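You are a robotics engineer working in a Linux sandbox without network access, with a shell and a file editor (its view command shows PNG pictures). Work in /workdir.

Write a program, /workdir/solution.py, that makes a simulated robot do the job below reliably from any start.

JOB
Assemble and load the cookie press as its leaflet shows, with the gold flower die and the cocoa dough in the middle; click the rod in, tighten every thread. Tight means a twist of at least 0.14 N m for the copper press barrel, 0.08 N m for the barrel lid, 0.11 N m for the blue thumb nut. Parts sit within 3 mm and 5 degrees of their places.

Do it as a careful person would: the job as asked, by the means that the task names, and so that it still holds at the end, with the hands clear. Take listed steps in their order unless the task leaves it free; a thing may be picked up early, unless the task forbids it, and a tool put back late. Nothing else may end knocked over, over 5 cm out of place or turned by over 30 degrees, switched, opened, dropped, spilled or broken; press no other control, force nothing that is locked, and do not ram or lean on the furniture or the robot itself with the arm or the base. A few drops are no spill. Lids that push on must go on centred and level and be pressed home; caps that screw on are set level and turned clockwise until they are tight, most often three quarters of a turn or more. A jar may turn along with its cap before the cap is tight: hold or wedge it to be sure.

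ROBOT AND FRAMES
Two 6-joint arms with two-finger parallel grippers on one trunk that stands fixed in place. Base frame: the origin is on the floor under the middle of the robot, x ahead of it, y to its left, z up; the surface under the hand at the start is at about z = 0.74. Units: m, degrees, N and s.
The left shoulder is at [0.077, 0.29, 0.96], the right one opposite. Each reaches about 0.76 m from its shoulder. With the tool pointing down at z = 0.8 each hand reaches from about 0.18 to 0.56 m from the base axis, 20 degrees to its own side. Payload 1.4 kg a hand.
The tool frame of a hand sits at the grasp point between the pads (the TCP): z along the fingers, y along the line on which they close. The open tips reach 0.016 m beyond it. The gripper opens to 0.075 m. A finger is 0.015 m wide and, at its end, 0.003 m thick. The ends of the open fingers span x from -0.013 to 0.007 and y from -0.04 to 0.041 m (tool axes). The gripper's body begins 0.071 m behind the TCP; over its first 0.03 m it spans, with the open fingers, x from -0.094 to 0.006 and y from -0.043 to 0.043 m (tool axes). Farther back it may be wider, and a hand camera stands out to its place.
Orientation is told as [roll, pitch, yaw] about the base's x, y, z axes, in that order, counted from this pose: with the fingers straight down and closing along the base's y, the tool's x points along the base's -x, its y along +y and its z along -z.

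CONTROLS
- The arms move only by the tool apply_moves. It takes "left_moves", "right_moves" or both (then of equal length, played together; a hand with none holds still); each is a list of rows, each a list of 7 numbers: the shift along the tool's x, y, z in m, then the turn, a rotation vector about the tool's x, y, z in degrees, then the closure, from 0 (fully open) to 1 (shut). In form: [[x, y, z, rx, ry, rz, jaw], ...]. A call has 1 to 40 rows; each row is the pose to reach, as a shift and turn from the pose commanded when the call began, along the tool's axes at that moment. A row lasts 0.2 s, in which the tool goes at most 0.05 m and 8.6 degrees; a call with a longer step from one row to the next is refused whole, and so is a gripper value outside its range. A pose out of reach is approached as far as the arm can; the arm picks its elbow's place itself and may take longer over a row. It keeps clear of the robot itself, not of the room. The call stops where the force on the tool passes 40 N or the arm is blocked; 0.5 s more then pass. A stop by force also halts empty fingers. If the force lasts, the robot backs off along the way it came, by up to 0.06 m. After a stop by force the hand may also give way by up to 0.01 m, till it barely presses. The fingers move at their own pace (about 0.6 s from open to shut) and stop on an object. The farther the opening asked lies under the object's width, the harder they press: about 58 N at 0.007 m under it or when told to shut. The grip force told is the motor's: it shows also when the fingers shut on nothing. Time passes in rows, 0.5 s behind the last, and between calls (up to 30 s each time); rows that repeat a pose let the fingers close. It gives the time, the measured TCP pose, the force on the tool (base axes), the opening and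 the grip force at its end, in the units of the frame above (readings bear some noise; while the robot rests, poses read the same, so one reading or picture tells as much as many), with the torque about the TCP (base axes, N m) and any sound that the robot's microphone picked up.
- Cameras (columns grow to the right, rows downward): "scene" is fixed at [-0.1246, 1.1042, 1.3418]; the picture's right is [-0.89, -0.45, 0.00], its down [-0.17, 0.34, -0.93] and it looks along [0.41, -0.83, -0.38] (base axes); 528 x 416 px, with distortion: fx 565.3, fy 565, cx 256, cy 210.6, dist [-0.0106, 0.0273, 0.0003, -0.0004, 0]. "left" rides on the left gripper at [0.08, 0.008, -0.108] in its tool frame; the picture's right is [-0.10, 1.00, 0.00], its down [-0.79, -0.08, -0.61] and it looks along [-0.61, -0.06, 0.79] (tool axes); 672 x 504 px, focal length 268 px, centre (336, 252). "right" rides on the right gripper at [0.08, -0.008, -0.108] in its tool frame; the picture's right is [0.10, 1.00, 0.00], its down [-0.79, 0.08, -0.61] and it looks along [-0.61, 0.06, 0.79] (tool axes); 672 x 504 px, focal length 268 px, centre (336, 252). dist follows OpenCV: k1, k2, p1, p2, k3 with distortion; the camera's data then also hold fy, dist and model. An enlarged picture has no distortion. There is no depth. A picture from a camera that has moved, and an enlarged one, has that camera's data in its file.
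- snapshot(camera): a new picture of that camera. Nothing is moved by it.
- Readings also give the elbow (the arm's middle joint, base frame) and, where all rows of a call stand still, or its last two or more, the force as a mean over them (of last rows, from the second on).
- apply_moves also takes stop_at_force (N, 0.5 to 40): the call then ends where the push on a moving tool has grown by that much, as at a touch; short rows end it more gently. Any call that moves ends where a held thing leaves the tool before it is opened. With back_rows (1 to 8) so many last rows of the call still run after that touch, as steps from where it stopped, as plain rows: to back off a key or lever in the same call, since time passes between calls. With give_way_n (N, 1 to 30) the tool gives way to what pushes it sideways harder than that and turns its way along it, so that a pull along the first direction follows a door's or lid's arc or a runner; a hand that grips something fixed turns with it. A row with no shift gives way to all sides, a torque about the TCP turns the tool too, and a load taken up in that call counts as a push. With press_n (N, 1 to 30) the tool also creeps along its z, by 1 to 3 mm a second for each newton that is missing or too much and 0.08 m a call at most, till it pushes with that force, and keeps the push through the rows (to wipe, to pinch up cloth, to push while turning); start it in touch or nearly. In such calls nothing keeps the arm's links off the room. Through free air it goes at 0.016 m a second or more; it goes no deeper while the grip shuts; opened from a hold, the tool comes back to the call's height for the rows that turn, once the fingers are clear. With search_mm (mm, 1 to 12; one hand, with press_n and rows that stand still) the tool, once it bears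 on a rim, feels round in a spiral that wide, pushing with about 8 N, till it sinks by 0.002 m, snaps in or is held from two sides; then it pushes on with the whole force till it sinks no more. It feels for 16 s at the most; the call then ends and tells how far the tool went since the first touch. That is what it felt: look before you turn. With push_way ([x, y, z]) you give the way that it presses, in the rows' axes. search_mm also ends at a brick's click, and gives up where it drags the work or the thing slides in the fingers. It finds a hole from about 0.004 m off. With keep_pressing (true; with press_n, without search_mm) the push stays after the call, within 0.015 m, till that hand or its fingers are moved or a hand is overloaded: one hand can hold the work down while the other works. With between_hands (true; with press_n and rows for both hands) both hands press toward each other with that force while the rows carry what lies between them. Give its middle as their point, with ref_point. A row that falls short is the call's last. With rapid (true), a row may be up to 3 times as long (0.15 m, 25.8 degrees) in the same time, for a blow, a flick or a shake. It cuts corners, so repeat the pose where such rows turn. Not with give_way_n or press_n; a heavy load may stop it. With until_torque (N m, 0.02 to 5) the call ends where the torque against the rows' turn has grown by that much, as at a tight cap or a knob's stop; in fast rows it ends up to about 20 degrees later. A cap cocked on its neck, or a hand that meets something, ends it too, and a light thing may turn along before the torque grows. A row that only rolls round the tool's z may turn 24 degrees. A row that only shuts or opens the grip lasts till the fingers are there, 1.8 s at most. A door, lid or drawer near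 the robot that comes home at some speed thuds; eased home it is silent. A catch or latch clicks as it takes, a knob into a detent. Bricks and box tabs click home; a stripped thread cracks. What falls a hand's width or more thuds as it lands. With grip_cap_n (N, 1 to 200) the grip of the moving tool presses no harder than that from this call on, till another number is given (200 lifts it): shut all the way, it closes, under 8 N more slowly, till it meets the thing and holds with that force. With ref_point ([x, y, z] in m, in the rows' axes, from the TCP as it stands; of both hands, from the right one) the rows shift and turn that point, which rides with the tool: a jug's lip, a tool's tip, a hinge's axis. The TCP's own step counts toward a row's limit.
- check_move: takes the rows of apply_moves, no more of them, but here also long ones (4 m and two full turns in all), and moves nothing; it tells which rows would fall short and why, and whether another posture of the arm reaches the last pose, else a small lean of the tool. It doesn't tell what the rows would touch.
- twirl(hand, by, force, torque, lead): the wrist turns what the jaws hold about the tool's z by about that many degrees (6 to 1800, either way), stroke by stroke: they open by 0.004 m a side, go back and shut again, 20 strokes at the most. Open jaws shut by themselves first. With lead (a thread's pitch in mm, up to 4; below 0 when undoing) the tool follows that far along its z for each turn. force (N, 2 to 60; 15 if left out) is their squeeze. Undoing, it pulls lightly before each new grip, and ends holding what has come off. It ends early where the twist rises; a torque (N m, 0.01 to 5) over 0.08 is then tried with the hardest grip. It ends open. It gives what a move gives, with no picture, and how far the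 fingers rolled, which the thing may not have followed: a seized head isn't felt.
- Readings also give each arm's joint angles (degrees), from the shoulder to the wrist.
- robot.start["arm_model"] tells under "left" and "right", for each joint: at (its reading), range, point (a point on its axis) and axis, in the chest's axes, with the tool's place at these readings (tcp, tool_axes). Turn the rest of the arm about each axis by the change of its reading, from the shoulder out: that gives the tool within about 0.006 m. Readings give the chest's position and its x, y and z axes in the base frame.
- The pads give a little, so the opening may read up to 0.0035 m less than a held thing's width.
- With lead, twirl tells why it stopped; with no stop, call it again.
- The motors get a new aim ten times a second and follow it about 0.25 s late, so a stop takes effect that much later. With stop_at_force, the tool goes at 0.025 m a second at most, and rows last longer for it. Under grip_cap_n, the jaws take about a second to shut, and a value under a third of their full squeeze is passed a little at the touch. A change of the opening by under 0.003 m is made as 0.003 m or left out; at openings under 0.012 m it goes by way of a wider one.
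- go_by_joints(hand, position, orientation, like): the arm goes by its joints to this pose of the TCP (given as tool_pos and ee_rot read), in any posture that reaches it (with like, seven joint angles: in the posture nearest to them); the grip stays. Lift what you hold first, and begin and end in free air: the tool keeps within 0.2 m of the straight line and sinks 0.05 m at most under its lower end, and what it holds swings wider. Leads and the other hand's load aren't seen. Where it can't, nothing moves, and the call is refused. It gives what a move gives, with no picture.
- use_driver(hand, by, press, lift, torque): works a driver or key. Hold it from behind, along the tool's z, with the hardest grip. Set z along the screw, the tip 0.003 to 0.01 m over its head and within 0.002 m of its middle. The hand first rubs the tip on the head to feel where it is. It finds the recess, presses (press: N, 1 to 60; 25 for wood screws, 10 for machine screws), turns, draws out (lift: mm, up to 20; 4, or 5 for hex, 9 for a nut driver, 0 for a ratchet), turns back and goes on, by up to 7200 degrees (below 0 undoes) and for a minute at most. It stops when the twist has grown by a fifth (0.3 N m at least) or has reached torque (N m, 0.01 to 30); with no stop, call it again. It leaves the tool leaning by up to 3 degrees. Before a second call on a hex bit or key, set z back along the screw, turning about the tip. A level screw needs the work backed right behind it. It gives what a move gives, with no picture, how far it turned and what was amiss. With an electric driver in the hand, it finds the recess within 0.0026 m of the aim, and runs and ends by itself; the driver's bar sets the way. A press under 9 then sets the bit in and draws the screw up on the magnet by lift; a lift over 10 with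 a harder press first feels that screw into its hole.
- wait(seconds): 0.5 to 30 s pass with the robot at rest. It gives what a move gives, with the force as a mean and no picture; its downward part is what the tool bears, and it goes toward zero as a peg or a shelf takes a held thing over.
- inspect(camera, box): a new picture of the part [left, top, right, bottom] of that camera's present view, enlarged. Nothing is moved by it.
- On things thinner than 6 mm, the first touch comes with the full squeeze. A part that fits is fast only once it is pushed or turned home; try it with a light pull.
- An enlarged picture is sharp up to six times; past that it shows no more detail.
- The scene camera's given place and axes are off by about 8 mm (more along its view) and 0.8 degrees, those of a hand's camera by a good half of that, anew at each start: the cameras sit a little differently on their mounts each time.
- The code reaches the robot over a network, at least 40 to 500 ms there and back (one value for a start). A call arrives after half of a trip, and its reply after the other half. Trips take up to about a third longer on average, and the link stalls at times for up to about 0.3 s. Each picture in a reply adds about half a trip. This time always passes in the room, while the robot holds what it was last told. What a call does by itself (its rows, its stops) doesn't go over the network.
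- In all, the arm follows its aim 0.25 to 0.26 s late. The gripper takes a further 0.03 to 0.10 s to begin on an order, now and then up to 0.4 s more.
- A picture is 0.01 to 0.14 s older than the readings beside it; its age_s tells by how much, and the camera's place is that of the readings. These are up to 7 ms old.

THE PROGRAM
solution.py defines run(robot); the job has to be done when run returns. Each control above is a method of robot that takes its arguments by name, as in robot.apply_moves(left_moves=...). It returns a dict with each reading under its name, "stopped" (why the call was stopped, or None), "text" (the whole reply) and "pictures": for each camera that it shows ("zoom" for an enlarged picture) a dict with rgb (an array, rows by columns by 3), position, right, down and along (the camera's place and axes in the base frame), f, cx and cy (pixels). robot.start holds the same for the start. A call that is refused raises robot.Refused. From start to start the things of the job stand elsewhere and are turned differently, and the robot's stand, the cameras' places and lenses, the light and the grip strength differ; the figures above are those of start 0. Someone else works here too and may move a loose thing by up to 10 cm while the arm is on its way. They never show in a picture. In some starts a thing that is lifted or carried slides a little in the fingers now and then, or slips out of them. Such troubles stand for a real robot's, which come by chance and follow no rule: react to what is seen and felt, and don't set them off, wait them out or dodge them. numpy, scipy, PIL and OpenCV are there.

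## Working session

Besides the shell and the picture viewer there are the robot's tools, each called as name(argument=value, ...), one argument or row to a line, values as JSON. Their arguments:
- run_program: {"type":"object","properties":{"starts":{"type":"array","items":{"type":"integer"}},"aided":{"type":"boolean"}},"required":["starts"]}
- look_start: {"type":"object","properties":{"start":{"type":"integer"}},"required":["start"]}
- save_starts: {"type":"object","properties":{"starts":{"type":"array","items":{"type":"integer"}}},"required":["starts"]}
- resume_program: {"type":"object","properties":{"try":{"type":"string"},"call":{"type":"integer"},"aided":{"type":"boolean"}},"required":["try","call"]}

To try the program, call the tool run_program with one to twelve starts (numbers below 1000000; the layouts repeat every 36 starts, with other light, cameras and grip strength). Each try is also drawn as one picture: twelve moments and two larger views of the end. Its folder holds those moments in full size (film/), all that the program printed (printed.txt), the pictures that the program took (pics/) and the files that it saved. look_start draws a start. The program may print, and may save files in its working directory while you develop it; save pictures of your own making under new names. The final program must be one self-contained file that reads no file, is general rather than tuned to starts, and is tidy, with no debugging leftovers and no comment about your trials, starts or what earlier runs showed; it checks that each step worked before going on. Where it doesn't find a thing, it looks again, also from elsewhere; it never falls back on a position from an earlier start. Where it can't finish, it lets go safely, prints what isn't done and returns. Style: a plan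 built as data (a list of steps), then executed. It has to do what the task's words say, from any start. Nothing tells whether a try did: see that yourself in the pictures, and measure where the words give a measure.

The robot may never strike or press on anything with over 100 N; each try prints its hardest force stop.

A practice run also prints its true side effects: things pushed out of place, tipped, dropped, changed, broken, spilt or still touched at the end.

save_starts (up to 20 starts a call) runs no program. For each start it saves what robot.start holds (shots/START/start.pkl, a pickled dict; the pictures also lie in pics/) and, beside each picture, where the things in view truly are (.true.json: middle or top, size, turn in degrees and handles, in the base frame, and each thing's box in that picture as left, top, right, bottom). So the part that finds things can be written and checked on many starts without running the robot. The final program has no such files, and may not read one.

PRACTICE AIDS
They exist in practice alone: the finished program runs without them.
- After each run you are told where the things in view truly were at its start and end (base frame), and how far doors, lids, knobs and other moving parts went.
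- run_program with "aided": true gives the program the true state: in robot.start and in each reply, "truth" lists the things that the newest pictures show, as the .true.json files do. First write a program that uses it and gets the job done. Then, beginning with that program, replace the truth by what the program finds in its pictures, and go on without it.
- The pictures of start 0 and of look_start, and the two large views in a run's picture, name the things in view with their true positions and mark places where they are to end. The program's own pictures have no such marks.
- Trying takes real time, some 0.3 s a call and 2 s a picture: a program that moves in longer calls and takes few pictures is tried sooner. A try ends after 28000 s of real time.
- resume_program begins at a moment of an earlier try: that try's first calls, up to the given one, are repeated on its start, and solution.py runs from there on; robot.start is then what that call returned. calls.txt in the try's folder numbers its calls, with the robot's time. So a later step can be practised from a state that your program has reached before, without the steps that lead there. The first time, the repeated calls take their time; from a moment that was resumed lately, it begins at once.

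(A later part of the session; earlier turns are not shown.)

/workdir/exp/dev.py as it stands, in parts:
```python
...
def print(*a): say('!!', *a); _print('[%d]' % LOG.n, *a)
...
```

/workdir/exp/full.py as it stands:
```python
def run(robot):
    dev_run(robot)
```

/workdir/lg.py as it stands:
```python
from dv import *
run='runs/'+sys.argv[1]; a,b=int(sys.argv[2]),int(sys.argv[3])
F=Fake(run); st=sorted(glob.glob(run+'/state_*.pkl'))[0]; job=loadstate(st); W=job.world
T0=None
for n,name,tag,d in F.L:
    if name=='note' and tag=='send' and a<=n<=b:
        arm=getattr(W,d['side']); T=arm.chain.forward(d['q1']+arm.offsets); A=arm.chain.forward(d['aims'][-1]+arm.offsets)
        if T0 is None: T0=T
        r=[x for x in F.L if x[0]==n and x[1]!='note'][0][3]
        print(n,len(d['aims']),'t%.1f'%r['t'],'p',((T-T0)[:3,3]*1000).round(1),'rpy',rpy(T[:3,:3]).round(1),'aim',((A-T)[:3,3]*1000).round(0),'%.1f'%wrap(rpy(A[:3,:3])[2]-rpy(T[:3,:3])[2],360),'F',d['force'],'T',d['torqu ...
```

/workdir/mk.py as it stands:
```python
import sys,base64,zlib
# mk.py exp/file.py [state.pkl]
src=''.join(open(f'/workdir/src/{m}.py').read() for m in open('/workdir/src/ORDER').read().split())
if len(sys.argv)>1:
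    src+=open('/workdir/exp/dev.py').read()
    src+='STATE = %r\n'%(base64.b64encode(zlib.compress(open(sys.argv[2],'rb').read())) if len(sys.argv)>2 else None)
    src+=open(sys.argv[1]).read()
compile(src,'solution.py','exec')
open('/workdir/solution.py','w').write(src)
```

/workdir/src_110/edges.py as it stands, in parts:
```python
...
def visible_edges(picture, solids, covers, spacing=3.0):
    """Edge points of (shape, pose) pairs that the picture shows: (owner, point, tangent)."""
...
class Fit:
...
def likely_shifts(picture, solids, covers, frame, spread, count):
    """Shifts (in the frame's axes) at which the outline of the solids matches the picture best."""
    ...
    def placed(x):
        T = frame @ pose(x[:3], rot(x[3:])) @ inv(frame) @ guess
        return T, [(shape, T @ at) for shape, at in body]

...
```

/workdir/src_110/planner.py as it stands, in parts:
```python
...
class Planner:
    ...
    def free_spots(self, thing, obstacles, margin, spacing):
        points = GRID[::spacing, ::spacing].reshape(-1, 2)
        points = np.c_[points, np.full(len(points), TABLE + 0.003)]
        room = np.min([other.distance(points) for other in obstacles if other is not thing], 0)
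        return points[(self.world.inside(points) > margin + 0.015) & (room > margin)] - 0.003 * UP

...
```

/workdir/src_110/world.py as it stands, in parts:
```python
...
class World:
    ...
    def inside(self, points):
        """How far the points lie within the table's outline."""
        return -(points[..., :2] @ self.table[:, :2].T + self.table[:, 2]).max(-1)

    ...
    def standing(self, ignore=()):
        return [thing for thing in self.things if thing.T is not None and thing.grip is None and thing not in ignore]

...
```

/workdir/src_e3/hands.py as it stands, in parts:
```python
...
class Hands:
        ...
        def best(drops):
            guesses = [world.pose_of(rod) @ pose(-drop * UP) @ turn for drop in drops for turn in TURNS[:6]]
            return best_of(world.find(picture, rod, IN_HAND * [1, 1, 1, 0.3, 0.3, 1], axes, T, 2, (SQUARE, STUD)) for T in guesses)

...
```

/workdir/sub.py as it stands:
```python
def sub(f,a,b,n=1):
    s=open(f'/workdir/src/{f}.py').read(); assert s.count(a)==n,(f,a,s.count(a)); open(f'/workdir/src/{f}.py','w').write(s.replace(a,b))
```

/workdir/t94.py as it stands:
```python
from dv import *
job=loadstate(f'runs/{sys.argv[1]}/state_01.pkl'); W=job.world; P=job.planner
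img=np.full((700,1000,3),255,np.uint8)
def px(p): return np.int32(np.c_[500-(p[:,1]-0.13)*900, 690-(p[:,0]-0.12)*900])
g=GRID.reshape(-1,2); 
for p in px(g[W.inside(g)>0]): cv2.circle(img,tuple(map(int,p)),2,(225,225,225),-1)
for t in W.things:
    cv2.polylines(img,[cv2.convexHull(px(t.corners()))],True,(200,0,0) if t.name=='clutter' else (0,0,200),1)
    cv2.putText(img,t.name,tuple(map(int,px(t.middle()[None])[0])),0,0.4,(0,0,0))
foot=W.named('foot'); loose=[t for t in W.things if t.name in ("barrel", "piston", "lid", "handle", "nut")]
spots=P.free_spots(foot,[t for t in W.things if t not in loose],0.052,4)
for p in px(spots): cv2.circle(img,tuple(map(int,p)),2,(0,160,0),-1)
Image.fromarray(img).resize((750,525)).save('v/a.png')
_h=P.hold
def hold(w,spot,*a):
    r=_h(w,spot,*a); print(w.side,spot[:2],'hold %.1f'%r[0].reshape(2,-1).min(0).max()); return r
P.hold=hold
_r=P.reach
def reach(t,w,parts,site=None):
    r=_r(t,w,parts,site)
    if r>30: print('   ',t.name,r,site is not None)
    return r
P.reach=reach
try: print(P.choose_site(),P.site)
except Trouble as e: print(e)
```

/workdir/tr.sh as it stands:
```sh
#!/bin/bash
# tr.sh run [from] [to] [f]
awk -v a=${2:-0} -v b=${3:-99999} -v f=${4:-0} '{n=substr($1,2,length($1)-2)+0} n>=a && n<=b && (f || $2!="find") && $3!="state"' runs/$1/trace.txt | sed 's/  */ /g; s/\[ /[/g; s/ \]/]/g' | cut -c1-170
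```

View /workdir/v/a.png

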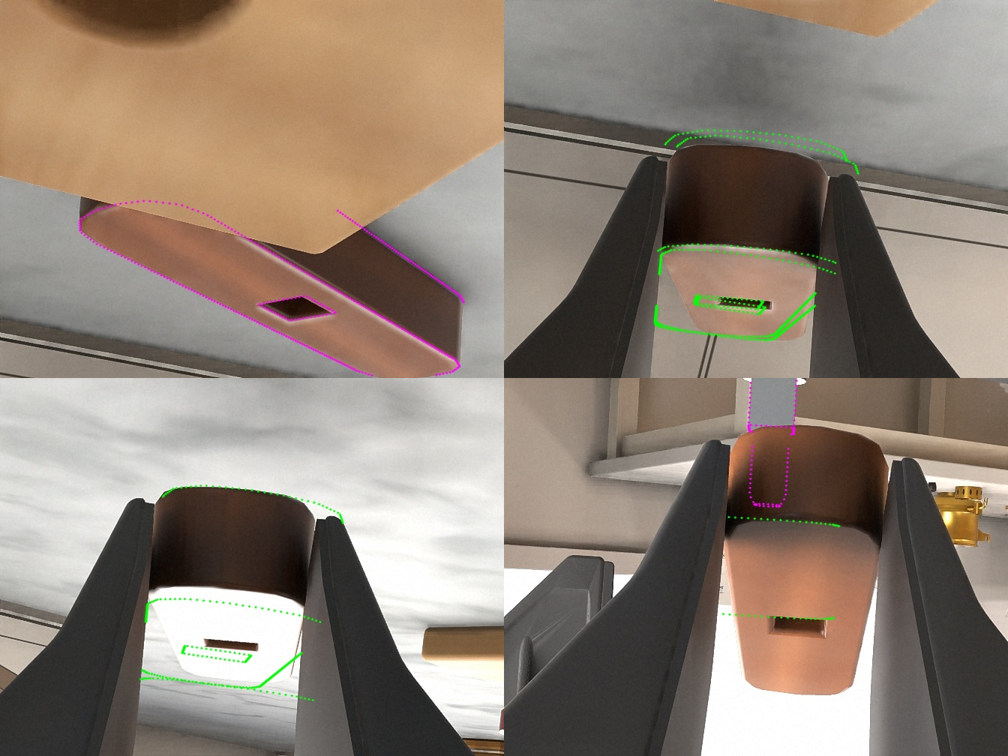

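```bash
cd /workdir && cat > t96.py <<'E'
import glob,re,collections,numpy as np
S=collections.defaultdict(list)
for f in sorted(glob.glob('runs/1[01][0-9]_start*/trace.txt')+glob.glob('runs/0[89][0-9]_start*/trace.txt')):
    prev=None
    for l in open(f):
        m=re.match(r'\[(\d+)\] find ([a-z ]+) sup ([\d.]+) seen (\d+) shift \[(.*?)\]',l)
        if not m: continue
        n,name,sup,seen,sh=int(m[1]),m[2],float(m[3]),int(m[4]),np.linalg.norm([float(x) for x in m[5].split()])
        if n>50: S[name].append(seen)
        if prev and prev[:2]==(n,name) and sup>prev[2] and seen<0.6*prev[3] and name not in('press','rod'): print(f[5:-10],prev,(sup,seen,round(sh,1)))
        prev=(n,name,sup,seen,round(sh,1))
for k,v in S.items(): print(k,len(v),np.percentile(v,[0,0.2,1,5,50]).round())
E
python3 t96.py | tail -40;  ./tr.sh 110_start107 840 880 | cut -c1-200;  python3 lg.py 110_start107 855 866 | cut -c1-190
```

```text
[848] twist nut asked 125 screwed 2116 result None tq [-0.17 0.02 0.06] F [2.9 0.9 1.6] w 24.4
[861] STOPPED stopped in row 1 (left hand): the force on the tool passed its limit at 40 N (the readings are from after the stop); the commanded pose is now the measured 
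[861] !! screw nut: the left arm was stopped: stopped in row 1 (left hand): the force on the tool passed its limit at 40 N (the readings are from after the stop); the com
[879] level nut 209.1 tilt 3.1
855 2 t1108.8 p [0. 0. 0.] rpy [-0.   0.  69.1] aim [0. 0. 1.] 0.1 F [-0.24 -0.07  0.04] T [-0.05 -0.03 -0.01] w25.0 
856 1 t1109.6 p [-0.8 -0.6  0.3] rpy [-0.1  0.2 64.5] aim [ 1. -0.  0.] -0.7 F [-2.3  1.1 -0.6] T [0.12 0.11 0.07] w25.0 
857 1 t1110.4 p [-0.5 -0.3  0.2] rpy [ 0.   0.3 59.6] aim [ 1.  0. -0.] -0.8 F [ 0.3 -0.3  1.4] T [0.1  0.13 0.09] w25.0 
858 1 t1111.1 p [-0.  -0.5  0.1] rpy [ 0.2  0.5 54.4] aim [ 2.  0. -0.] -0.6 F [-1.9  0.2 -0.4] T [ 0.04 -0.07  0.06] w25.0 
859 1 t1111.9 p [-0.2 -0.2 -0.1] rpy [-0.1  0.5 49.6] aim [ 3. -0. -0.] -0.8 F [-2.4  0.1 -0.2] T [0.15 0.11 0.02] w25.0 
860 1 t1112.6 p [-1.1  0.3 -0.3] rpy [ 0.1  0.5 44.8] aim [ 1. -0.  0.] -1.0 F [-2.2  1.6  0.5] T [-0.15 -0.09  0.07] w25.0 
861 1 t1113.8 p [-0.9  0.   0.8] rpy [-0.2  0.5 40. ] aim [ 4. -1. -1.] -1.2 F [ 0.   1.  -0.7] T [-0.05  0.    0.01] w25.1 
862 1 t1114.6 p [-0.6  0.6  0.8] rpy [-0.2  0.5 40.1] aim [-1. -1.  1.] 0.0 F [ 0.25  0.37 -0.08] T [-0.01 -0.05 -0.01] w25.1 
863 2 t1115.7 p [-0.7  0.4  0.8] rpy [-0.2  0.5 40.1] aim [-1. -0.  1.] 0.0 F [0.12 0.15 0.49] T [0.05 0.01 0.02] w41.1 
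864 4 t1117.1 p [-0.8  0.1 21.6] rpy [-0.1  0.6 40.1] aim [ 1. -0.  3.] 0.1 F [-3.2  0.3 -1.4] T [-0.01  0.   -0.03] w41.1 
865 2 t1118.2 p [  3.1  -4.3 -66.6] rpy [-169.9  -87.6 -100.1] aim [-0.  1. -1.] 4.9 F [ 0.16  0.15 -0.1 ] T [-0.01  0.   -0.03] w25.7 
866 13 t1121.4 p [  2.6 -64.6 -73.8] rpy [-179.7  -88.1  -90.6] aim [ 0. -1.  7.] -7.4 F [ 1.7  1.2 -1.2] T [-0.02  0.03  0.01] w25.7 
```

```bash
cd /workdir && grep -m2 "find handle" runs/110_start111/trace.txt; sed -i 's/seen (\\d+) shift \\\[/seen +(\\d+) shift +\\[/; s/\\\] find/\\] +find/' t96.py; python3 t96.py | tail -40; ./tr.sh 110_start107 880 930 | cut -c1-150
```

```text
[591]   find handle sup 0.76 seen 266 shift [3.84 2.54 3.65] turn [ 0.34  0.43 -0.24]
[604]   find handle sup 0.31 seen 185 shift [ 0.63 -0.26  3.84] turn [ 0.2   0.25 -0.72]
106_start103 (121, 'barrel', 0.48, 609, np.float64(2.9)) (0.87, 333, np.float64(3.4))
110_start111 (606, 'handle', 0.39, 189, np.float64(1.2)) (0.62, 18, np.float64(20.0))
foot 2373 [ 21.  53.  80. 206. 659.]
die 725 [ 59.  65. 111. 277. 390.]
press 3075 [ 19.  23.  30.  58. 279.]
barrel 1389 [246. 263. 270. 280. 408.]
honey 1134 [ 64.  77.  86. 103. 145.]
cocoa 515 [ 66.  85.  92. 108. 146.]
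piston 604 [180. 185. 222. 238. 328.]
rod 872 [ 19.  19.  21.  47. 170.]
lid 886 [369. 373. 381. 393. 420.]
handle 787 [ 18.  29. 158. 169. 203.]
nut 1563 [68. 72. 75. 80. 95.]
[899] twist nut asked 70 screwed 2186 result None tq [-0.17 -0.1 0.07] F [-2.3 2.1 1.7] w 25.0
[914] twist nut asked 70 screwed 2214 result 0.265 tq [0.01 -0.01 -0.07] F [3.5 0. 1.9] w 25.0
[923] level nut 208.5 tilt 1.1
[923] == step 17 leave press
[925] !! done t 1193 real 2106
```

```bash
cd /workdir && cat > e1.py <<'E'
from sub import sub
sub('edges','''def likely_shifts(picture, solids, covers, frame, spread, count):
    """Shifts (in the frame's axes) at which the outline of the solids matches the picture best."""
    poses = [T for _, T in solids]
    owner, points, tangents = visible_edges(picture, solids, covers)
''','''def likely_shifts(picture, solids, edges, frame, spread, count):
    """Shifts (in the frame's axes) at which the visible edges of the solids match the picture best."""
    poses = [T for _, T in solids]
    owner, points, tangents = edges
''')
sub('edges','''    fits = []
    for shift, step in likely_shifts(picture, placed(np.zeros(6))[1], covers, frame, spread[:3], count):
''','''    fits, solids = [], placed(np.zeros(6))[1]
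    expected = visible_edges(picture, solids, covers)
    for shift, step in likely_shifts(picture, solids, expected, frame, spread[:3], count):
''')
sub('edges','''            support = np.mean(sure * np.exp(-0.5 * (offset / near) ** 2))
''','''            support = np.sum(sure * np.exp(-0.5 * (offset / near) ** 2)) / max(len(owner), 0.4 * len(expected[0]))
''')
sub('planner','''    def free_spots(self, thing, obstacles, margin, spacing):
''','''    def free_spots(self, thing, obstacles, margin, edge, spacing):
        """Points of the table that keep a margin from the obstacles, and a distance from its edge."""
''')
sub('planner','(self.world.inside(points) > margin + 0.015)','(self.world.inside(points) > edge)')
sub('planner','self.world.standing(), half + 0.018, 6)','self.world.standing(), half + 0.018, half + 0.033, 6)')
sub('planner','if thing not in loose], 0.052, 4)','if thing not in loose], 0.052, 0.052, 4)')
sub('planner','''            cost += self.hold(worker, spot, np.arange(0, 180, 10), 0.01)[0].reshape(2, -1).min(0).max()
''','''            cost += self.worst_hold(worker, spot)
''')
sub('planner','''    def reach(self, thing, worker, parts, site=None):''','''    def worst_hold(self, worker, site):
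        """The cost of holding the rod at a site, however its square comes to be turned; more where room is scant."""
        for margin, penalty in ((0.01, 0), (0.004, 6)):
            cost = self.hold(worker, site, np.arange(0, 180, 10), margin)[0].reshape(2, -1).min(0).max()
            if np.isfinite(cost):
                break
        return cost + penalty

    def reach(self, thing, worker, parts, site=None):''')
E
python3 e1.py; python3 t94.py 110_start106 | tail -3; grep -h '!!\|in_place.*False\|HEARD' runs/106_start*/trace.txt runs/110_start*/trace.txt | grep -v "done t\|no room" | sed 's/^\[[0-9]*\] *//' | cut -c1-90 | sort | uniq -c | sort -rn | head -30; for f in runs/106_start*/trace.txt runs/110_start*/trace.txt; do awk -v f=$f '/== step/{s=$4" "$5" "$6} /lower from/{c[s]++} END{for(k in c) if(c[k]>1) printf "%s:%s x%d; ", substr(f,15,3),k,c[k]}' $f; done
```

```text
     24 HEARD heard: thud
     23 HEARD heard: snap
      3 !! insert honey: the honey is not where it was
      3 !! insert barrel: the barrel lies the other way round
      2 !! insert handle: the handle is not where it was
      2 !! insert handle: the handle is not to be seen anywhere
      1 in_place handle False [ -6.95  -1.46 192.46] tilt 0.8
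      1 in_place handle False [  0.   0. 191.] tilt 0.4
      1 !! screw nut: the left arm was stopped: stopped in row 1 (left hand): the force on the too
      1 !! insert lid: the lid is not where it was
      1 !! insert honey: the left arm was stopped: stopped in row 5 (left hand): the held thing le
      1 !! insert handle: the right hand does not get to its place
      1 !! insert handle: the handle is not in its place
      1 !! insert handle: the handle is not between the fingers
      1 !! insert cocoa: the left arm was stopped: stopped in row 20 (left hand): the held thing l
      1 !! insert barrel: the left arm was stopped: stopped in row 7 (left hand): the held thing l
      1 !! Not done from stand foot
      1 !! Not done from insert handle
100:14 insert handle x2; 101:3 insert barrel x2; 101:1 stand foot x2; 101:15 insert nut x2; 101:14 insert handle x2; 102:14 insert handle x2; 103:1 stand foot x2; 103:8 insert piston x2; 103:14 insert handle x2; 92/:14 insert handle x2; 93/:7 insert honey x2; 93/:3 insert barrel x2; 93/:1 stand foot x3; 93/:5 insert honey x2; 93/:14 insert handle x2; 93/:9 insert rod x2; 94/:3 insert barrel x2; 94/:11 insert lid x2; 94/:14 insert handle x2; 95/:3 insert barrel x2; 95/:11 insert lid x2; 95/:14 insert handle x3; 96/:3 insert barrel x2; 96/:14 insert handle x2; 97/:3 insert barrel x2; 97/:1 stand foot x2; 97/:14 insert handle x2; 98/:3 insert barrel x2; 98/:11 insert lid x2; 98/:14 insert handle x6; 98/:9 insert rod x2; 99/:1 stand foot x2; 99/:15 insert nut x2; 99/:14 insert handle x2; 104:1 stand foot x2; 104:14 insert handle x2; 104:9 insert rod x2; 105:3 insert barrel x2; 105:14 insert handle x2; 107:3 insert barrel x3; 107:1 stand foot x2; 107:14 insert handle x2; 109:7 insert honey x2; 109:5 insert honey x2; 109:11 insert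 lid x4; 109:14 insert handle x2; 110:7 insert honey x2; 110:3 insert barrel x2; 110:8 insert piston x2; 110:14 insert handle x2; 111:14 insert handle x2; 112:3 insert barrel x2; 112:14 insert handle x2; 113:3 insert barrel x3; 113:1 stand foot x2; 113:15 insert nut x2; 113:6 insert cocoa x2; 113:14 insert handle x2; 114:14 insert handle x2; 115:3 insert barrel x2; 115:1 stand foot x2; 115:11 insert lid x2; 115:14 insert handle x2; Traceback (most recent call last):
  File "/workdir/t94.py", line 11, in <module>
    spots=P.free_spots(foot,[t for t in W.things if t not in loose],0.052,4)
TypeError: Planner.free_spots() missing 1 required positional argument: 'spacing'
```

```bash
cd /workdir && sed -i 's/loose\],0.052,4)/loose],0.052,0.052,4)/' t94.py; python3 t94.py 110_start106 | tail -1; awk '/== step 14/,/== step 15/' runs/106_start98/trace.txt | grep -v "find" | cut -c1-130;  awk '/== step 11/,/== step 12/' runs/110_start109/trace.txt | grep -v "find" | cut -c1-130
```

```text
(<dv.Arm object at 0x7f32e6f356a0>, [<dv.Thing object at 0x7f32e6f6ac90>]) [0.41 0.23 0.74]
[608] == step 14 insert handle
[620]   take handle right cost 10.2 lean 27 w 19.4 f 27.3 grip err [ 0.33  0.56 -1.81] [ 0.68 -0.25 -0.24]
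[628]   lower from 6.0 to -9.0 reached 1.8 off [-0.08  0.71] tilt 0.3 F [-0.7 -0.3 -0.4]
[640]   take handle left cost 3.1 lean 10 w 19.2 f 26.7 grip err [-0.5   0.29 -0.17] [0.77 0.2  0.11]
[645]   read_square yaw 45.5
[647]   sight handle shift [-0.43  0.41  1.43] at [  1.68   0.42 221.73]
[650]   sight handle shift [ 0.07 -0.2   0.23] at [  3.02   0.12 216.29]
[652]   sight handle shift [-0.09 -0.25 -0.01] at [  3.01   0.24 215.8 ]
[658]   lower from 219.6 to 197.1 reached 213.6 off [-0.65  0.68] tilt 0.4 F [ 2.5 -0.7  3. ]
[664]   read_square yaw 45.5
[667]   sight handle shift [0.32 1.36 1.44] at [  3.41  -1.79 218.96]
[674]   sight handle shift [-0.47 -0.35  0.35] at [  3.36  -0.45 216.3 ]
[680]   sight handle shift [ 0.09 -0.41 -0.2 ] at [  2.32  -0.1  216.69]
[685]   lower from 219.9 to 197.4 reached 216.3 off [4.19 0.28] tilt 0.5 F [-1.1  0.3 -2.1]
[691]   read_square yaw 45.4
[694]   sight handle shift [-0.66  1.46  1.24] at [  1.58  -0.78 219.84]
[698]   sight handle shift [0.97 0.17 0.64] at [  0.39   0.9  216.55]
[704]   lower from 220.1 to 197.6 reached 213.5 off [ 0.14 -0.46] tilt 0.1 F [ 1.7 -0.8  1. ]
[710]   read_square yaw 45.5
[713]   sight handle shift [0.06 1.27 1.3 ] at [  3.72  -4.13 217.5 ]
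[718]   sight handle shift [0.25 0.43 0.62] at [  3.55  -2.33 217.06]
[724]   lower from 220.1 to 197.6 reached 213.7 off [ 1.01 -1.16] tilt 0.0 F [ 1.2 -0.5  1.7]
[730]   read_square yaw 45.7
[733]   sight handle shift [-0.03  1.13  1.29] at [  3.99  -1.77 218.66]
[738]   sight handle shift [0.39 0.4  0.16] at [  2.05  -0.79 217.08]
[741]   sight handle shift [0.14 0.08 0.  ] at [  2.36  -0.26 217.17]
[753]   lower from 219.8 to 197.3 reached 197.6 off [-0.92  0.1 ] tilt 0.6 F [-2.5 -0.4 -1.4]
[757]   in_place handle True [  1.32  -0.03 189.8 ] tilt 1.0
[757] == state 15 t 964 real 1263 s
[757] == step 15 insert nut
[514] == step 11 insert lid
[524]   take lid left cost 2.9 lean 10 w 55.8 f 29.2 grip err [-0.68 -0.09  0.43] [-0.2  -0.26  0.05]
[531]   sight lid shift [0.16 0.26 0.59] at [ -0.09   0.55 205.51]
[534]   sight lid shift [0.7  0.57 0.17] at [  0.56  -0.84 204.11]
[546]   lower from 205.4 to 127.4 reached 177.5 off [-0.89 -2.14] tilt 0.3 F [ 1.9 -0.8  2.5]
[548]   caught False
[556]   sight lid shift [-0.45 -1.46  0.53] at [  2.63   1.1  206.02]
[559]   sight lid shift [ 0.12 -0.36  0.23] at [  2.41  -0.4  204.42]
[566]   lower from 205.5 to 127.5 reached 190.4 off [-0.14  0.5 ] tilt 0.7 F [-1.4  0.1 -1.5]
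[568]   caught False
[576]   sight lid shift [ 1.08 -0.89 -0.41] at [ -1.87   1.5  207.39]
[578]   sight lid shift [ 0.26 -0.14 -0.52] at [ -0.6    0.72 204.77]
[589]   lower from 203.7 to 125.7 reached 177.3 off [-0.3  -0.33] tilt 0.3 F [-1.2  1.2  0.3]
[591]   caught False
[599]   sight lid shift [ 2.25  1.13 -1.35] at [  0.98  -1.02 206.86]
[604]   sight lid shift [ 0.4  -0.26 -0.26] at [  3.43  -0.76 205.18]
[629]   lower from 203.0 to 125.0 reached 133.3 off [-4.89 -1.32] tilt 1.2 F [ 0.3 -0.3 -0.4]
[633]   in_place lid True [ -1.28  -0.4  133.52] tilt 0.3
[633] == state 12 t 844 real 1120 s
[633] == step 12 screw lid
```

```bash
cd /workdir && (python3 dry.py $(seq 0 17) > /tmp/a.txt & python3 dry.py $(seq 18 35) > /tmp/b.txt; wait); cat /tmp/a.txt /tmp/b.txt | grep -c "nut:"; grep -h "FAIL\|out of range" /tmp/a.txt /tmp/b.txt | cut -c1-250; cat /tmp/a.txt /tmp/b.txt | grep -o "[lr]@[0-9.,-]*" | tr '\n' ' '; rm -rf src_111 && cp -r src src_111 && python3 mk.py exp/full.py
```

```text
36
l@0.37,0.24 l@0.36,0.17 l@0.37,0.23 l@0.37,0.24 l@0.37,0.29 l@0.31,0.35 l@0.31,0.17 l@0.31,0.19 l@0.36,0.34 l@0.34,0.18 l@0.35,0.18 l@0.32,0.16 l@0.36,0.24 l@0.34,0.34 l@0.34,0.16 l@0.34,0.17 l@0.35,0.18 l@0.31,0.35 l@0.40,0.23 l@0.36,0.34 l@0.36,0.23 r@0.34,-0.22 l@0.37,0.24 l@0.36,0.31 l@0.35,0.34 l@0.35,0.31 l@0.40,0.28 l@0.36,0.26 l@0.32,0.24 l@0.36,0.25 l@0.37,0.28 l@0.36,0.30 l@0.36,0.30 l@0.37,0.22 l@0.38,0.24 l@0.40,0.18 
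```

```bash
cd /workdir && diff -rq src src_111 && python3 mk.py exp/full.py && wc -l solution.py && cat exp/full.py | head -50
```

```text
2661 solution.py
def run(robot):
    dev_run(robot)
```

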